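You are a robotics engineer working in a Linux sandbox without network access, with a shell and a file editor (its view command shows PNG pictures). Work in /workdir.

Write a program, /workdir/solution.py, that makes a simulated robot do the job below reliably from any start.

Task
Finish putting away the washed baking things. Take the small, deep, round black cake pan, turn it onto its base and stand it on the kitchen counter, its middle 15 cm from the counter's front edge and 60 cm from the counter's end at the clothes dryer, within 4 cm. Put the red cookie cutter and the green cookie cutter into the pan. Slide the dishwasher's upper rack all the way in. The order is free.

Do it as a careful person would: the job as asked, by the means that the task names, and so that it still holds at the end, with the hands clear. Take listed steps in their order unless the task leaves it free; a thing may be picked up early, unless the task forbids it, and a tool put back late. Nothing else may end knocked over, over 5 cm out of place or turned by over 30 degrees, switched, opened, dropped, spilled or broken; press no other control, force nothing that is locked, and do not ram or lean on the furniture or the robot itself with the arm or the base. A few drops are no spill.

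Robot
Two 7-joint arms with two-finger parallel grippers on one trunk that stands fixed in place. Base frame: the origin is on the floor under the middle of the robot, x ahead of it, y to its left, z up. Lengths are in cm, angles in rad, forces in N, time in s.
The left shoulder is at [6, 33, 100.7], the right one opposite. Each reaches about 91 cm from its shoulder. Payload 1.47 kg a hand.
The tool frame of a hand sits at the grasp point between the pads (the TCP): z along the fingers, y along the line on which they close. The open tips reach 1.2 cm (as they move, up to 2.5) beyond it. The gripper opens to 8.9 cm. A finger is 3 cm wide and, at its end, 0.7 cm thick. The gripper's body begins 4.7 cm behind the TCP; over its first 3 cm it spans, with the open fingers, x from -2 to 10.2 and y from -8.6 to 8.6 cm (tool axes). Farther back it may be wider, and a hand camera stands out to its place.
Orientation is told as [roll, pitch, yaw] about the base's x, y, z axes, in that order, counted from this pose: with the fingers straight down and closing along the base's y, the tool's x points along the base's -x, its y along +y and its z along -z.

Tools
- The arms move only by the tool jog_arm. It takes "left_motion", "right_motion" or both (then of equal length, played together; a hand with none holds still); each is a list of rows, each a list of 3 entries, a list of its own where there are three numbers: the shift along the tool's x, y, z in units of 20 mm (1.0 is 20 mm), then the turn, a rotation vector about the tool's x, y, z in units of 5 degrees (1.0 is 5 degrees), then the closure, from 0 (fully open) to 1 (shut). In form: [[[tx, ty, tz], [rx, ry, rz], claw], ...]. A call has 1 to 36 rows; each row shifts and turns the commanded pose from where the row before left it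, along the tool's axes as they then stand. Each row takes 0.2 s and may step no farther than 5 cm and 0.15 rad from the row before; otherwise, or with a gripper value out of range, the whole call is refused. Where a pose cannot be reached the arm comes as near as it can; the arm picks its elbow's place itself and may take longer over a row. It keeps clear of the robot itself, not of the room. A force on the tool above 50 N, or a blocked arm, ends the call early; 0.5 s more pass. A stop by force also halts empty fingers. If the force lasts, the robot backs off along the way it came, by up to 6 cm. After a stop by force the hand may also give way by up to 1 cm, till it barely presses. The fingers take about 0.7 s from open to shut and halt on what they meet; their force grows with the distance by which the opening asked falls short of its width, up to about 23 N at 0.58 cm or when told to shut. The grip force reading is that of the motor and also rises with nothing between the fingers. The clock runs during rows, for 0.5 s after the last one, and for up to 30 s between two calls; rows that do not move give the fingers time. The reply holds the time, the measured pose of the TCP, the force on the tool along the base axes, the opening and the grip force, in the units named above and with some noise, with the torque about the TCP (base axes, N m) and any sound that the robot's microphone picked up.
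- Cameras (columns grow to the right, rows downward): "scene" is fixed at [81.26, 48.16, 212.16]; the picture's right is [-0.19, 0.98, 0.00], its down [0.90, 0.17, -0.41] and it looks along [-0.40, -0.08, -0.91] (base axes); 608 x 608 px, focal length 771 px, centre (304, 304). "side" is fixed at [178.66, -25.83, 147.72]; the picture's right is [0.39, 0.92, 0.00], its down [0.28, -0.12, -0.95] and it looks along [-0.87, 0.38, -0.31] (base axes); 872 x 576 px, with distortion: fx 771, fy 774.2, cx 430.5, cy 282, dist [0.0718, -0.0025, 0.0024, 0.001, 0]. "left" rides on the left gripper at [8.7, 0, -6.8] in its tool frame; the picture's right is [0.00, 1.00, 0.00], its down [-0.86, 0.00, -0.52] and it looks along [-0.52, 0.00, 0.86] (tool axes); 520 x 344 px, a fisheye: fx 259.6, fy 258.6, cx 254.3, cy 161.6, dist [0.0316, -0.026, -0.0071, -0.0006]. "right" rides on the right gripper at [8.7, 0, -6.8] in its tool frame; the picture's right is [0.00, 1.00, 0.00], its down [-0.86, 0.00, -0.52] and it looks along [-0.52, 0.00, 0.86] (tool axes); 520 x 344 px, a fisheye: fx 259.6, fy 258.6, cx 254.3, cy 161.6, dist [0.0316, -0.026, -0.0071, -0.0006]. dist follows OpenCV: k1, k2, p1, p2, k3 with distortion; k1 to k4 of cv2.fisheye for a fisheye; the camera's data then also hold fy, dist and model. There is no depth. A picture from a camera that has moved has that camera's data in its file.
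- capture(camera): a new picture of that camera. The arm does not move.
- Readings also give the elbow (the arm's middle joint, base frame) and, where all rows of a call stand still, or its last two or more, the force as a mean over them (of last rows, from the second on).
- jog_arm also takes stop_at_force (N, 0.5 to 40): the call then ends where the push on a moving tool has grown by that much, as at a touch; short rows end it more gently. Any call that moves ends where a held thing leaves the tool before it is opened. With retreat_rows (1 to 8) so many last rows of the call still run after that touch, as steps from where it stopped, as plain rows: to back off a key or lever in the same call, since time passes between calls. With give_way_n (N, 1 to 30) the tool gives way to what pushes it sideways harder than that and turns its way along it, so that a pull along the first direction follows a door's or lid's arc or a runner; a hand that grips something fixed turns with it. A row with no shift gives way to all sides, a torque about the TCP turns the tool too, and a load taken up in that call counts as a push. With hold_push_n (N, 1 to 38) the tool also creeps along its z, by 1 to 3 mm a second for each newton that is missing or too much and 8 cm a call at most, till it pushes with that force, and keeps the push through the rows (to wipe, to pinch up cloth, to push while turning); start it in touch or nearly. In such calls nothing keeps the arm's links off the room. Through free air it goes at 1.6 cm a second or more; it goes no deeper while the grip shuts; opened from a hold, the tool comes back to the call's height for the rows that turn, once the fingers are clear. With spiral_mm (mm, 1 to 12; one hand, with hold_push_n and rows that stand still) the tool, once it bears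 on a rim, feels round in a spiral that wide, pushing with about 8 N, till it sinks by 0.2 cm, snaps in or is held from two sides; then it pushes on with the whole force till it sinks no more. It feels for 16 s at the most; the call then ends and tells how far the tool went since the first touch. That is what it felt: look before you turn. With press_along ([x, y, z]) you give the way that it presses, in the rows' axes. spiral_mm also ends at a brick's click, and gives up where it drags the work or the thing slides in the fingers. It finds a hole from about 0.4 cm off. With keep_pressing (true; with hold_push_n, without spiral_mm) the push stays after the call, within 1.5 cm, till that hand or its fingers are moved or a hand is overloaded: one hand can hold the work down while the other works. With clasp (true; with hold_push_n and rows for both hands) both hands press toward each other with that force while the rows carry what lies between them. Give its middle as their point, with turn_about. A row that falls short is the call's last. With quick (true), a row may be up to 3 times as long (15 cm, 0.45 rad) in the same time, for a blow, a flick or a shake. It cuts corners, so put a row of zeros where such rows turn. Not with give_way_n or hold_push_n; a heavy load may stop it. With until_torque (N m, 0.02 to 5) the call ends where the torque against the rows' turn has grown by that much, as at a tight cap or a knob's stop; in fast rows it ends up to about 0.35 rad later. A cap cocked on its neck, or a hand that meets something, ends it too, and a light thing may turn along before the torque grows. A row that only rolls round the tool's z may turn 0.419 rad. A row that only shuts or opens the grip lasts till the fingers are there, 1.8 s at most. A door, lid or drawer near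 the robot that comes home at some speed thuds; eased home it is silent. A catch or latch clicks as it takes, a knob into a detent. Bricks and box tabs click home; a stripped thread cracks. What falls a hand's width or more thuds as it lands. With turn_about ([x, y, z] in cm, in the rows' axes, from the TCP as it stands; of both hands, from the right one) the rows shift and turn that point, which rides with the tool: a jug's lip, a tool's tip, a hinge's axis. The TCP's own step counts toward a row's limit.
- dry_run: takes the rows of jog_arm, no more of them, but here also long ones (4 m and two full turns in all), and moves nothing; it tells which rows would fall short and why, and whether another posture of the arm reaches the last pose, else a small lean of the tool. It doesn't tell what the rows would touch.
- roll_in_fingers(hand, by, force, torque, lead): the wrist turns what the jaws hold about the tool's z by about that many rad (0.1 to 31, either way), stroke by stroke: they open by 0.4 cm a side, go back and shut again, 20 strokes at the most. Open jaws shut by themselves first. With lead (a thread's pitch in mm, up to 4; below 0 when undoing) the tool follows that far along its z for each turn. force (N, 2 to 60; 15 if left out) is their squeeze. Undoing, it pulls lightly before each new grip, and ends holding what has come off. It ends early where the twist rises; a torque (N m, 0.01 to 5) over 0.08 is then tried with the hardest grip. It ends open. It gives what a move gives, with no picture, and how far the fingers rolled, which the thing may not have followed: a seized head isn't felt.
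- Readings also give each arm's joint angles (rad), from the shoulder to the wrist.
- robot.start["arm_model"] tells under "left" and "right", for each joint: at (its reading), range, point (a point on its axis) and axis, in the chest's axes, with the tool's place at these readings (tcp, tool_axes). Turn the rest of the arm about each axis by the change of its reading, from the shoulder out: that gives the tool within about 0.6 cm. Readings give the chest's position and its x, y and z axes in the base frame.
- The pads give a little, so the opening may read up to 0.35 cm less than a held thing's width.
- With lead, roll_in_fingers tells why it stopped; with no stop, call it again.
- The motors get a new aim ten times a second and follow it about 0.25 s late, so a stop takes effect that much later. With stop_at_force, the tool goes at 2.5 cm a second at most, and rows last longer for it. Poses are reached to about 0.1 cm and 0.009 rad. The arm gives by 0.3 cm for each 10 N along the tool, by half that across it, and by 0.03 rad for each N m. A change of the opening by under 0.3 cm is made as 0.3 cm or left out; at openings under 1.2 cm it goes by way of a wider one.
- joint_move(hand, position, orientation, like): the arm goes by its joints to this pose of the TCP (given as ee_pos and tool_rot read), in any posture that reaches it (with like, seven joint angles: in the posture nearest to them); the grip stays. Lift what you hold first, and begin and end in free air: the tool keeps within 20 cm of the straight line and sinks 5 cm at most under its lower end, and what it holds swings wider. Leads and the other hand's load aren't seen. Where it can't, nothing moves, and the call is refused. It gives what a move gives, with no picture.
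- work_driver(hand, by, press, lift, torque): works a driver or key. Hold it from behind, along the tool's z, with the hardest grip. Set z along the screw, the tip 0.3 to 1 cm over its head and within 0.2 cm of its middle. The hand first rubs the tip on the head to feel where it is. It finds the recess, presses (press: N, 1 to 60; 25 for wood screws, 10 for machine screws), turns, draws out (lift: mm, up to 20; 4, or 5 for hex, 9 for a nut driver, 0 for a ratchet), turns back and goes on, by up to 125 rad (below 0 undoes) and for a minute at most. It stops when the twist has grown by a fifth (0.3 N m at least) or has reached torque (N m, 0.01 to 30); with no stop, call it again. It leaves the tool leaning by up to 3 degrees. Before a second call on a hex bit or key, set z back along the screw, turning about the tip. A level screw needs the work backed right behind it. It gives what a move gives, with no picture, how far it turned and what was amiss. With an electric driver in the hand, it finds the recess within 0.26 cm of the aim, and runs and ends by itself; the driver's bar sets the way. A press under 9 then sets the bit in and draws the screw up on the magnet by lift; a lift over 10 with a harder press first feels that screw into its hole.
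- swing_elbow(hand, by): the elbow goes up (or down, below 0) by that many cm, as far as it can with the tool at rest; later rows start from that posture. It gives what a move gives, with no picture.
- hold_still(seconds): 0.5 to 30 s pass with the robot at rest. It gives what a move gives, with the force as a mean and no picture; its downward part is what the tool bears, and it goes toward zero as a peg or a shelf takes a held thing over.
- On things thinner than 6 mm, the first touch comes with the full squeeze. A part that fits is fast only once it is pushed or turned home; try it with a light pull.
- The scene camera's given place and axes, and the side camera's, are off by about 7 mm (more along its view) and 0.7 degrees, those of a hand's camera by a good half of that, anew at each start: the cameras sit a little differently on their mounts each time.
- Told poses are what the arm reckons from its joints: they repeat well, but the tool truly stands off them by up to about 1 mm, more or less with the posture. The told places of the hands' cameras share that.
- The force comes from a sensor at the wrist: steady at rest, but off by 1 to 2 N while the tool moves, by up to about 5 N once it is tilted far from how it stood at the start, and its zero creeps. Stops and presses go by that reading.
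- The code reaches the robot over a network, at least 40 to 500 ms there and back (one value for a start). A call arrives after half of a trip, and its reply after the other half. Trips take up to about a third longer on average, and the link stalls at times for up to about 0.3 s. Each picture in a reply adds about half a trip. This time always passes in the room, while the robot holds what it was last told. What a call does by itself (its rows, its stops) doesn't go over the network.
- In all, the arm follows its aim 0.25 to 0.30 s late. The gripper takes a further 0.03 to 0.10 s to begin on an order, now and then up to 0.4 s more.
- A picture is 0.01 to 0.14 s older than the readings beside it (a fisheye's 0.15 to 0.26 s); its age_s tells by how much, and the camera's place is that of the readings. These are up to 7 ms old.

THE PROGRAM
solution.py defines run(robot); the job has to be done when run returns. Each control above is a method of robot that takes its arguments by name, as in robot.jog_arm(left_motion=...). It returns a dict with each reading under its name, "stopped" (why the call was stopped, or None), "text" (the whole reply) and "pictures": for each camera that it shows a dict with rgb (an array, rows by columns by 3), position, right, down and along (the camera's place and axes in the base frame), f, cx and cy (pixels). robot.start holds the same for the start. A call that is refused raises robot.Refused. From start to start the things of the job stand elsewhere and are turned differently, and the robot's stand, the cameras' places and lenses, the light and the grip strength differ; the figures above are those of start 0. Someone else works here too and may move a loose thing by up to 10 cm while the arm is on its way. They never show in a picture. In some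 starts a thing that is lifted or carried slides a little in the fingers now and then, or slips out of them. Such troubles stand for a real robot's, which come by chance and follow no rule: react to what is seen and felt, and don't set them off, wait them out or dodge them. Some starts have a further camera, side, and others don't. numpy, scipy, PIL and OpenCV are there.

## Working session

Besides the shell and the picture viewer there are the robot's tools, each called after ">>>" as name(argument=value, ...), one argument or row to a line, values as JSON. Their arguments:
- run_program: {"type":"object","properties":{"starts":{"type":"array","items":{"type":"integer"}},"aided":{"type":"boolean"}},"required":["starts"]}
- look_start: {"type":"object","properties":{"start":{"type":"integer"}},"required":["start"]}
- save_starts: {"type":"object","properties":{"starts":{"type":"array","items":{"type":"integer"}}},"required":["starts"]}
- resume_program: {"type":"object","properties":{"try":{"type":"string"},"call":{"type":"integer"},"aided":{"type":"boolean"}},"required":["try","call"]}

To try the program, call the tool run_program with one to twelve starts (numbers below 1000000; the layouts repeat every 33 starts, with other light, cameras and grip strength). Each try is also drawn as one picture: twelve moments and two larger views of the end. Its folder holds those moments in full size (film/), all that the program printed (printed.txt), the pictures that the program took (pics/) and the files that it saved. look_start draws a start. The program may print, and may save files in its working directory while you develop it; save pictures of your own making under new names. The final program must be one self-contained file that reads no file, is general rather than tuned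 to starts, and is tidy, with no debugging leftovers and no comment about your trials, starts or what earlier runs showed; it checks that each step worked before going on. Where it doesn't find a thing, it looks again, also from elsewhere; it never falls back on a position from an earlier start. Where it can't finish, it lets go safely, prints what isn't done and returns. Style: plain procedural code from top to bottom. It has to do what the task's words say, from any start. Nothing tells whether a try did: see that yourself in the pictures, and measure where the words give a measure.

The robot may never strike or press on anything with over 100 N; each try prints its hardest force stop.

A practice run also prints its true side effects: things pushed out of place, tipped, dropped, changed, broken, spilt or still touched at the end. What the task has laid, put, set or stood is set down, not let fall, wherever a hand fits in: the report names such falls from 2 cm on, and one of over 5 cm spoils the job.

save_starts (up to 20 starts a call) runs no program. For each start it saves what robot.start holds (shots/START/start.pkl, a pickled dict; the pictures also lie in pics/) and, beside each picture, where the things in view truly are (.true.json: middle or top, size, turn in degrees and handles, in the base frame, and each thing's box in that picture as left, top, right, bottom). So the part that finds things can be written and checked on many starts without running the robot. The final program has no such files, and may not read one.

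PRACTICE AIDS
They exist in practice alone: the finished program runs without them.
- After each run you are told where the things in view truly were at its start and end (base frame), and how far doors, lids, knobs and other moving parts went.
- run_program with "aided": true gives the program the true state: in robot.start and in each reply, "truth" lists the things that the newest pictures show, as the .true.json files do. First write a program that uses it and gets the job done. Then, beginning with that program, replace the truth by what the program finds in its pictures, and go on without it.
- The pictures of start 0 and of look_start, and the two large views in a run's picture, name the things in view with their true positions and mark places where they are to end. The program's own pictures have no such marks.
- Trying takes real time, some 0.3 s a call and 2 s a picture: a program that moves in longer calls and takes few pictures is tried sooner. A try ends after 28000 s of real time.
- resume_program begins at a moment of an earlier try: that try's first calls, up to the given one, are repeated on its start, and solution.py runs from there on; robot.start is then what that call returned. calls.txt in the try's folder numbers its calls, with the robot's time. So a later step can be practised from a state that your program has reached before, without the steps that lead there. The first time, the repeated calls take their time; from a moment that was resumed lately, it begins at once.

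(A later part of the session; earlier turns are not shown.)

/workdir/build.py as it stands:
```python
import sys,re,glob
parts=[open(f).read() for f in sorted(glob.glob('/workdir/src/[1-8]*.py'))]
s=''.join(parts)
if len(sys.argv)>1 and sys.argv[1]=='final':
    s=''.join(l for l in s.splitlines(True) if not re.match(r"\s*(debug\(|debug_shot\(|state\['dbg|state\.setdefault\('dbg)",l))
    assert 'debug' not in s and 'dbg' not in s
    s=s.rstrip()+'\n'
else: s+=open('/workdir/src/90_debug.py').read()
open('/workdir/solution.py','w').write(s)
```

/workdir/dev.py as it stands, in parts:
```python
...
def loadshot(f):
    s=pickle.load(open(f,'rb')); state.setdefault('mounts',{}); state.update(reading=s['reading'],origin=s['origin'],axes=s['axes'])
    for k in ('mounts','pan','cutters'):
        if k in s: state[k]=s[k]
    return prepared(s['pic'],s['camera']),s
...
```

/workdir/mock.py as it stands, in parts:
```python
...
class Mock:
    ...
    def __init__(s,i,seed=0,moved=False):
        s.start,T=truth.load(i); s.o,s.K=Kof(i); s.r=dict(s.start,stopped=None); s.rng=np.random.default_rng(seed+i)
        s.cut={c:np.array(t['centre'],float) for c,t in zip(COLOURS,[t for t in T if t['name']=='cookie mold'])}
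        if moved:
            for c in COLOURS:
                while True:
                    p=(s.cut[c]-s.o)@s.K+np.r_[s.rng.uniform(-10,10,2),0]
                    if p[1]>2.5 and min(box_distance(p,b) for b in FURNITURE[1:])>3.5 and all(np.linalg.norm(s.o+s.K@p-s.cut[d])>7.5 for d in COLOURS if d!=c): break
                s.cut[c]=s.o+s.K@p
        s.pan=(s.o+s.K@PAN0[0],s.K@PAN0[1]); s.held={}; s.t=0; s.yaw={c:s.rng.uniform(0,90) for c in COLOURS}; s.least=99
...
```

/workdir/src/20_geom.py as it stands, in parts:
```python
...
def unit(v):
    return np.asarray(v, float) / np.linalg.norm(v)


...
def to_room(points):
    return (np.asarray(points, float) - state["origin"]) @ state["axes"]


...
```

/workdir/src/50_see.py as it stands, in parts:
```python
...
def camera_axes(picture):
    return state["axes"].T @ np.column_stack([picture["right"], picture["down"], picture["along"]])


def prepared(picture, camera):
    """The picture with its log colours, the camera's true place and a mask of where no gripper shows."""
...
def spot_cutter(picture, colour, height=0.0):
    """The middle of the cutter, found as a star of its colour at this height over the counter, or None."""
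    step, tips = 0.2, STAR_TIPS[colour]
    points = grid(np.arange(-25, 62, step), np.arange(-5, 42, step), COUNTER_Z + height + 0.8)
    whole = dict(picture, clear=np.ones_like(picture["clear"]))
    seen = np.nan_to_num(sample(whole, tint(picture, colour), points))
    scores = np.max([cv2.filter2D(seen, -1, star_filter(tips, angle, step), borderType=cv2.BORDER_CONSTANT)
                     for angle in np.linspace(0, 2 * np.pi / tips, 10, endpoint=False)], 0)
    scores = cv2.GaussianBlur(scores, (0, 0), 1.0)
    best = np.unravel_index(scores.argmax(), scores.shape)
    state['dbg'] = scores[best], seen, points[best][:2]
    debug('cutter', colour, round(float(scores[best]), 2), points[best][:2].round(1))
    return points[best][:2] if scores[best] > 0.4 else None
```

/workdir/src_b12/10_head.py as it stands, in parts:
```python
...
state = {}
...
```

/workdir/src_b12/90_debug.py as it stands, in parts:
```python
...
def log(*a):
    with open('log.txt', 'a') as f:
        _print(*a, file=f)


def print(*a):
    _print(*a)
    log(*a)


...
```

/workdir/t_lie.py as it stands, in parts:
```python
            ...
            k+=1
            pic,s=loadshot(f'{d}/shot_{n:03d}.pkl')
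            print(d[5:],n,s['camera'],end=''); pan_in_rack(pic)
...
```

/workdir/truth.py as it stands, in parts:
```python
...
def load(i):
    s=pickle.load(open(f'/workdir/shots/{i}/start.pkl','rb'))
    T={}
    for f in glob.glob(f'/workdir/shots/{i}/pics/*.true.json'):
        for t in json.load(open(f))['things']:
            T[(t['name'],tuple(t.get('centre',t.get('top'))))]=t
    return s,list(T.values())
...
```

```bash
cd /workdir && cp /tmp/final_v1.py solution.py && grep -n "" runs/017_start917/log.txt | grep -v swing | cut -c1-230 | awk 'BEGIN{p=0} /red cutter/{p=1} p' | head -50; grep room runs/017_start917/log.txt
```

```text
154:plan the red cutter left 0 1 0 0 0 (45, -30) cpu=39
160:jog left 2 {} t=224.1 p=[ 34.39  -1.14 101.71] F=[-0.5 -0.2  0.9] M=[-0.01 -0.03 -0.02] w=8.4 g=0.0 stop= 
161:shot 16 left [('cake ', [0.3, 14.8, 93.1], 0, -165.0), ('cooki', [38.1, 1.6, 91.6], 0, -160.0), ('cooki', [-2.8, 12.8, 92.0], 0, 165.0)]
162:cutter red 0.8 [38.   1.6] 
163:cutter green 0.0 [37.8 23.4] 
164:jog left 3 {} t=226.1 p=[37.81  1.41 95.84] F=[-0.5 -0.2  0.8] M=[-0.02 -0.05 -0.01] w=8.4 g=0.0 stop= 
165:jog left 7 {'stop_at_force': 4} t=228.2 p=[38.13  1.77 93.14] F=[-0.8 -0.4  0.8] M=[-0.01 -0.06 -0.02] w=8.4 g=0.1 stop= 
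166:jog left 9 {} t=230.9 p=[37.83  1.39 93.89] F=[-0.6 -0.4  0.8] M=[ 0.01 -0.04 -0.01] w=5.02 g=18.6 stop= 
167:jog left 2 {} t=232.0 p=[37.82  1.38 93.87] F=[-0.7 -0.3  0.8] M=[-0.01 -0.06 -0.02] w=5.02 g=23.4 stop= 
168:grip red [45] 5.02 
169:drop 7.18 [ 3.6 16. ] [-0.1  -0.03 -0.99] [ 0.26 -0.97  0.  ] 
170:jog left 3 {} t=234.0 p=[37.78  1.37 98.97] F=[-0.4 -0.3  0.7] M=[ 0.01 -0.02 -0.01] w=5.02 g=23.1 stop= 
171:jog left 27 {} t=240.1 p=[ 2.71 15.79 99.92] F=[-0.5 -0.6 -0.7] M=[ 0.08 -0.08 -0.01] w=5.02 g=23.3 stop= 
172:shot 17 left [('cake ', [0.3, 14.8, 93.1], 0, -165.0), ('cooki', [3.3, 15.8, 97.7], 24, -25.0), ('cooki', [-2.8, 12.8, 92.0], 0, 165.0)]
173:cutter red 0.34 [ 2.8 15.8] 
174:held [0. 0. 0.] 1.43 
175:jog left 15 {'stop_at_force': 3} t=244.1 p=[ 2.78 15.82 95.02] F=[-0.2 -0.2  0.3] M=[ 0.02 -0.08  0.01] w=4.9 g=23.0 stop=stopped in row 15 (left hand): the force on the tool changed by as much as was asked; the commanded pose
176:set down [0.06 0.09 0.02] 
177:jog left 1 {} t=245.1 p=[ 2.74 15.81 95.24] F=[-0.5 -0.1  0. ] M=[ 0.01 -0.09  0.  ] w=4.9 g=22.2 stop= 
178:jog left 2 {} t=246.5 p=[ 2.75 15.81 95.24] F=[-0.6 -0.3  0.1] M=[ 0.04 -0.08  0.  ] w=6.0 g=0.1 stop= 
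179:jog left 6 {} t=248.7 p=[  2.64  15.71 102.75] F=[-0.5 -0.2 -0.1] M=[ 0.02 -0.09 -0.01] w=6.0 g=0.0 stop= 
180:plan a view of the counter left 0 1 0 0 0 None cpu=41
182:jog left 2 {} t=253.7 p=[ -6.07  14.8  113.95] F=[-1.  -0.1  0.1] M=[ 0.02 -0.15  0.  ] w=8.4 g=0.1 stop= 
183:shot 18 left [('cake ', [0.3, 14.8, 93.1], 0, -165.0), ('cooki', [3.6, 15.8, 92.0], 0, -32.0), ('cooki', [-2.8, 12.8, 92.0], 0, 165.0)]
184:pan on counter [ 0.35 14.79 93.1 ] 1.19 
185:cutter red 0.81 [ 3.8 16. ] 
186:cutter green 0.4 [-2.6 13. ] 
192:shot 19 scene [('cake ', [0.3, 14.8, 93.1], 0, -165.0), ('cooki', [3.6, 15.8, 92.0], 0, -32.0), ('cooki', [-2.8, 12.8, 92.0], 0, 165.0)]
193:cutter red 0.85 [ 4.8 17.8] 
194:cutter green 0.46 [-1.6 15. ] 
195:plan the rack right 0 1 0 0 0 None cpu=42
200:jog right 2 {} t=272.1 p=[ 38.53 -34.39  76.43] F=[-1.8  0.9  0. ] M=[-0.   -0.07 -0.29] w=0.0 g=19.1 stop= 
201:jog right 1 {} t=273.1 p=[ 38.44 -34.41  76.41] F=[-1.6  0.9  0.1] M=[-0.   -0.07 -0.27] w=0.0 g=18.8 stop= 
202:jog right 108 {'stop_at_force': 3} t=276.5 p=[ 38.48 -29.7   76.45] F=[-1.6  0.1  0.1] M=[ 0.07 -0.07 -0.29] w=0.0 g=18.8 stop=stopped in row 14 (right hand): the force on the tool changed by as much as was asked; the commande
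203:shot 20 right [('cake ', [0.3, 14.8, 93.1], 0, -165.0), ('cooki', [3.6, 15.8, 92.0], 0, -32.0), ('cooki', [-2.8, 12.8, 92.0], 0, 165.0)]
204:jog right 8 {'stop_at_force': 38} t=279.2 p=[ 38.49 -27.57  76.4 ] F=[ -5.8 -16.3   8.9] M=[ 0.2  -0.08 -0.18] w=0.0 g=17.8 stop= 
205:jog right 64 {'stop_at_force': 15} t=287.2 p=[38.57 -9.54 76.42] F=[ -5.4 -16.4   8. ] M=[ 0.2  -0.06 -0.24] w=0.0 g=17.9 stop= 
206:jog right 64 {'stop_at_force': 15} t=293.6 p=[38.58  4.41 76.44] F=[ -4.6 -17.    5.4] M=[ 0.16 -0.05 -0.25] w=0.0 g=17.7 stop= 
207:jog right 79 {'stop_at_force': 10} t=301.6 p=[38.48  6.29 76.41] F=[-1.9 -3.   0.4] M=[ 0.08 -0.04 -0.25] w=0.0 g=18.2 stop=stopped in row 36 (right hand): the force on the tool changed by as much as was asked; the commanded p
208:rack [38.48  8.68 75.99] 
209:jog right 6 {} t=303.7 p=[ 38.39 -11.36  76.48] F=[-1.8  0.7 -0.1] M=[ 0.01 -0.08 -0.31] w=0.0 g=18.7 stop= 
214:plan a view of the counter left 0 1 0 0 0 None cpu=43
217:jog left 2 {} t=318.6 p=[  3.53   9.22 113.99] F=[-0.4 -0.3  0.1] M=[ 0.02 -0.06 -0.02] w=8.4 g=0.1 stop= 
218:shot 21 left [('cake ', [0.3, 14.8, 93.1], 0, -165.0), ('cooki', [3.6, 15.8, 92.0], 0, -32.0), ('cooki', [-2.8, 12.8, 92.0], 0, 165.0)]
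219:pan on counter [ 0.14 14.75 93.1 ] 1.2 
220:cutter red 0.8 [ 3.6 15.8] 
221:cutter green 0.44 [-2.8 13. ] 
224:Done.
room origin [34.54 35.46  0.  ] heading -44.25 robot [  0.  -49.5   0. ] mounts {'left': [0.22, -0.02, 0.19], 'right': [0.06, -0.16, -0.42]}
room origin [47.4  22.93  0.  ] heading -44.25 robot [-17.95 -49.5    0.  ] mounts {'left': [0.22, -0.02, 0.19], 'right': [0.06, -0.16, -0.42]}
room origin [47.22 22.82  0.  ] heading -44.85 robot [-17.38 -49.49   0.  ] mounts {'left': [0.22, -0.02, 0.19], 'right': [0.06, -0.16, -0.42]}
```

```bash
cd /workdir && cat > t_917.py <<'E'
from dev import *
import json
pic,s=loadshot('runs/017_start917/shot_016.pkl')
d='runs/016_start917/pics/'
for n in ['030_scene','129_scene','024_right','134_right','155_left','170_right','193_left','196_left']:
    p=json.load(open(d+n+'.json')); p={k:(np.array(v) if k in('position','right','down','along') else v) for k,v in p.items()}
    p['rgb']=cv2.imread(d+n+'.png')[:,:,::-1]
    c=n.split('_')[1]
    if c!='scene': state['reading'][c+'_grip_width']=8.4
    p=prepared(p,c)
    xy=spot_cutter(p,'red')
    print(n,xy,round(float(state['dbg'][0]),2),to_room(p['position']).round(1),camera_axes(p)[:,2].round(2))
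E
python3 t_917.py; grep -h "^plan the \(red\|green\) cutter" runs/0*/log.txt | sed 's/cpu.*//' | awk '{print $NF}' | sort | uniq -c
```

```text
030_scene [39.4  3.6] 0.84 [-26.9  -2.7 208.8] [ 0.38 -0.   -0.93]
129_scene [39.4  3.6] 0.85 [-26.9  -2.7 208.8] [ 0.38 -0.   -0.93]
024_right [38.4  2.2] 0.88 [ 22.3  -9.1 129.7] [-0.    0.05 -1.  ]
134_right [38.4  0.8] 0.63 [ 42.5 -15.4  99.8] [-0.24  0.93 -0.29]
155_left [37.4  4.6] 0.67 [ 27.3 -10.  103.1] [ 0.62  0.62 -0.48]
170_right [37.8  5.4] 0.58 [ 32.6 -13.   99.7] [ 0.25  0.92 -0.29]
193_left [18.8 10.8] 0.72 [  0.6  14.7 122.8] [ 0.12 -0.21 -0.97]
196_left [18.8 10.8] 0.8 [ 14.6  18.4 109.2] [ 0.25 -0.45 -0.86]
     14 -15)
      4 -30)
      1 -42)
     43 0)
     18 15)
      5 30)
```

```bash
cd /workdir && cat > t_bias.py <<'E'
from dev import *
rows=[]
for d in sorted(glob.glob('runs/0[01][0-9]_*')):
    try: L=open(d+'/log.txt').read().split('\n')
    except: continue
    col=None
    for l in L:
        if l.startswith('plan the red cutter') or l.startswith('plan the green cutter'): col=l.split()[2]; ch=l[l.find('('):l.find(')')+1]
        if l.startswith('shot') and col:
            n=int(l.split()[1]); pic,s=loadshot(f'{d}/shot_{n:03d}.pkl'); c=col; col=None
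            if s['camera']=='scene' or not s['truth']: continue
            xy=spot_cutter(pic,c)
            if xy is None: continue
            tr=[to_room(t['centre']) for t in s['truth'] if t['name']=='cookie mold']
            if not tr: continue
            t=min(tr,key=lambda p:np.linalg.norm(p[:2]-xy)); v=t-to_room(pic['position']); dep=np.degrees(np.arcsin(-unit(v)[2])); u=unit(v[:2])
            e=xy-t[:2]; rows.append((dep,e@u,e@[-u[1],u[0]],float(state['dbg'][0]),d[5:],c,ch))
for r in sorted(rows)[:30]: print('%.0f along %.2f across %.2f score %.2f'%r[:4],*r[4:])
a=np.array([r[:3] for r in rows])
for lo,hi in ((0,40),(40,55),(55,70),(70,91)):
    m=(a[:,0]>=lo)&(a[:,0]<hi); print(lo,hi,m.sum(),a[m,1:].mean(0).round(2),a[m,1:].std(0).round(2))
E
OMP_NUM_THREADS=1 python3 t_bias.py
```

```text
25 along -0.62 across -0.07 score 0.60 014_start10 green (75, -42)
36 along 0.00 across 0.18 score 0.82 014_start7 green (60, -30)
37 along -0.11 across 0.05 score 0.80 017_start917 red (45, -30)
48 along -0.25 across -0.08 score 0.86 012_start5 green (0, -15)
50 along -0.27 across -0.24 score 0.87 013_start5 green (0, -15)
50 along 0.06 across -0.22 score 0.87 014_start12 green (0, -15)
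50 along -0.17 across -0.20 score 0.82 010_start38 red (345, -15)
50 along -0.27 across -0.24 score 0.87 012_start5 green (0, -15)
51 along -0.09 across -0.09 score 0.85 013_start15 green (0, -15)
51 along -0.20 across -0.24 score 0.87 010_start38 green (0, -15)
51 along 0.14 across -0.18 score 0.87 010_start50 green (15, -15)
51 along -0.27 across 0.10 score 0.86 010_start48 green (345, -15)
51 along 0.00 across 0.04 score 0.86 012_start17 green (15, -15)
52 along -0.20 across 0.04 score 0.86 014_start0 green (330, -15)
58 along -0.05 across -0.00 score 0.73 014_start19 green (345, 0)
62 along -0.19 across 0.01 score 0.82 010_start49 red (0, 0)
62 along -0.12 across 0.28 score 0.82 014_start7 red (330, 0)
63 along 0.08 across 0.05 score 0.81 014_start19 red (315, 0)
63 along 0.00 across -0.07 score 0.75 010_start36 green (165, 0)
63 along -0.01 across -0.11 score 0.78 010_start49 green (270, 0)
63 along 0.04 across 0.18 score 0.78 010_start49 green (165, 0)
63 along -0.09 across -0.13 score 0.80 013_start3 green (210, 0)
63 along 0.01 across -0.03 score 0.82 014_start10 red (315, 0)
63 along -0.01 across 0.10 score 0.78 010_start49 red (165, 0)
63 along -0.13 across 0.09 score 0.75 013_start15 red (300, 0)
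64 along -0.30 across -0.06 score 0.76 012_start3 red (150, 0)
64 along 0.23 across -0.01 score 0.81 010_start47 red (315, 0)
64 along -0.12 across -0.08 score 0.76 010_start36 red (150, 0)
64 along -0.09 across -0.02 score 0.76 014_start3 red (135, 0)
64 along -0.11 across 0.02 score 0.79 014_start3 green (195, 0)
0 40 3 [-0.24  0.06] [0.27 0.1 ]
40 55 11 [-0.14 -0.12] [0.14 0.12]
55 70 31 [-0.05 -0.03] [0.12 0.14]
70 91 17 [-0.08 -0.07] [0.13 0.11]
```

```bash
cd /workdir && sed -i 's/COUNTER_Z + height + 0.8)/COUNTER_Z + height + CUTTER_HEIGHT \/ 2)/' src/50_see.py && grep -n "CUTTER_HEIGHT / 2" src/*.py && OMP_NUM_THREADS=1 python3 t_bias.py | sed -n '1,6p;31,40p' && python3 t_917.py
```

```text
src/50_see.py:200:    points = grid(np.arange(-25, 62, step), np.arange(-5, 42, step), COUNTER_Z + height + CUTTER_HEIGHT / 2)
25 along -0.42 across -0.01 score 0.60 014_start10 green (75, -42)
36 along 0.17 across 0.29 score 0.80 014_start7 green (60, -30)
37 along 0.17 across 0.07 score 0.79 017_start917 red (45, -30)
48 along -0.25 across -0.08 score 0.86 012_start5 green (0, -15)
50 along -0.07 across -0.24 score 0.87 013_start5 green (0, -15)
50 along 0.26 across -0.22 score 0.87 014_start12 green (0, -15)
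0 40 3 [-0.03  0.12] [0.28 0.13]
40 55 11 [-0.01 -0.15] [0.17 0.14]
55 70 31 [ 0.   -0.03] [0.11 0.14]
70 91 17 [-0.05 -0.06] [0.14 0.11]
030_scene [39.4  3.6] 0.84 [-26.9  -2.7 208.8] [ 0.38 -0.   -0.93]
129_scene [39.4  3.6] 0.86 [-26.9  -2.7 208.8] [ 0.38 -0.   -0.93]
024_right [38.4  2.2] 0.88 [ 22.3  -9.1 129.7] [-0.    0.05 -1.  ]
134_right [38.4  1.2] 0.62 [ 42.5 -15.4  99.8] [-0.24  0.93 -0.29]
155_left [37.6  5. ] 0.65 [ 27.3 -10.  103.1] [ 0.62  0.62 -0.48]
170_right [38.   5.8] 0.55 [ 32.6 -13.   99.7] [ 0.25  0.92 -0.29]
193_left [18.8 10.8] 0.73 [  0.6  14.7 122.8] [ 0.12 -0.21 -0.97]
196_left [18.8 10.8] 0.79 [ 14.6  18.4 109.2] [ 0.25 -0.45 -0.86]
```

```bash
cd /workdir && python3 build.py final && diff /tmp/final_v1.py solution.py; awk 'length>120' solution.py | wc -l; grep -H "Trouble" runs/0*/printed.txt | cut -c1-170
```

```text
619c619
<     points = grid(np.arange(-25, 62, step), np.arange(-5, 42, step), COUNTER_Z + height + 0.8)
---
>     points = grid(np.arange(-25, 62, step), np.arange(-5, 42, step), COUNTER_Z + height + CUTTER_HEIGHT / 2)
0
runs/007_start9/printed.txt:    raise Trouble(f"the {hand} hand fell short")
runs/007_start9/printed.txt:<run_path>.Trouble: the left hand fell short
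runs/008_start1/printed.txt:Trouble: no arm has a clear way to the green cutter
runs/008_start1/printed.txt:Trouble: no arm has a clear way to the green cutter
runs/008_start1/printed.txt:Trouble: no arm has a clear way to the green cutter
runs/008_start1/printed.txt:Trouble: no arm has a clear way to the green cutter
runs/008_start1/printed.txt:Trouble: no arm has a clear way to the green cutter
runs/008_start1/printed.txt:Trouble: no arm has a clear way to the green cutter
runs/010_start48/printed.txt:Trouble: a move of the left arm was refused: it found no way there; nothing moved
runs/012_start13/printed.txt:Trouble: injected ('pan', 2, 0.1)
runs/012_start13/printed.txt:Trouble: the pan is not where it was
runs/012_start13/printed.txt:Trouble: the pan is not where it was
runs/012_start13/printed.txt:Trouble: no arm has a clear way to the pan
runs/012_start13/printed.txt:Trouble: no arm has a clear way to the pan
runs/012_start15/printed.txt:Trouble: injected ('pan', 2, 0.7)
runs/012_start15/printed.txt:Trouble: the pan is not to be seen
runs/012_start15/printed.txt:Trouble: the pan is not to be seen
runs/012_start15/printed.txt:Trouble: the pan is not to be seen
runs/012_start15/printed.txt:Trouble: the pan is not to be seen
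runs/012_start15/printed.txt:Trouble: the pan is not to be seen
runs/012_start17/printed.txt:Trouble: injected ('cutter', 1, 0.6)
runs/012_start3/printed.txt:Trouble: injected ('pan', 0, 0.3)
runs/012_start5/printed.txt:Trouble: the fingers did not close on the cutter
runs/012_start5/printed.txt:Trouble: injected ('pan', 0, 0.95)
runs/012_start5/printed.txt:Trouble: the green cutter did not come down where it should
runs/012_start5/printed.txt:Trouble: the green cutter did not come down where it should
runs/012_start8/printed.txt:Trouble: injected ('pan', 1, 0.5)
runs/012_start8/printed.txt:Trouble: no arm has a clear way to the pan
runs/012_start8/printed.txt:Trouble: no arm has a clear way to the pan
runs/012_start8/printed.txt:Trouble: no arm has a clear way to the pan
runs/012_start8/printed.txt:Trouble: no arm has a clear way to the pan
runs/013_start13/printed.txt:Trouble: injected ('pan', 2, 0.1)
runs/013_start15/printed.txt:Trouble: injected ('pan', 1, 0.85)
runs/013_start3/printed.txt:Trouble: injected ('pan', 2, 0.85)
runs/013_start3/printed.txt:Trouble: the pan is not where it was
runs/013_start3/printed.txt:Trouble: the pan is not where it was
runs/013_start3/printed.txt:Trouble: the pan is not where it was
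runs/013_start3/printed.txt:Trouble: the pan is not where it was
runs/014_start0/printed.txt:Trouble: injected ('pan', 1, 0.3)
runs/014_start10/printed.txt:Trouble: injected ('pan', 1, 0.65)
runs/014_start12/printed.txt:Trouble: injected ('cutter', 1, 0.93)
runs/014_start19/printed.txt:Trouble: injected ('cutter', 0, 0.9)
runs/014_start3/printed.txt:Trouble: injected ('pan', 2, 0.85)
runs/014_start7/printed.txt:Trouble: injected ('pan', 2, 0.75)
runs/016_start917/printed.txt:Trouble: the fingers did not close on the cutter
runs/016_start917/printed.txt:Trouble: the red cutter is not where it was
```

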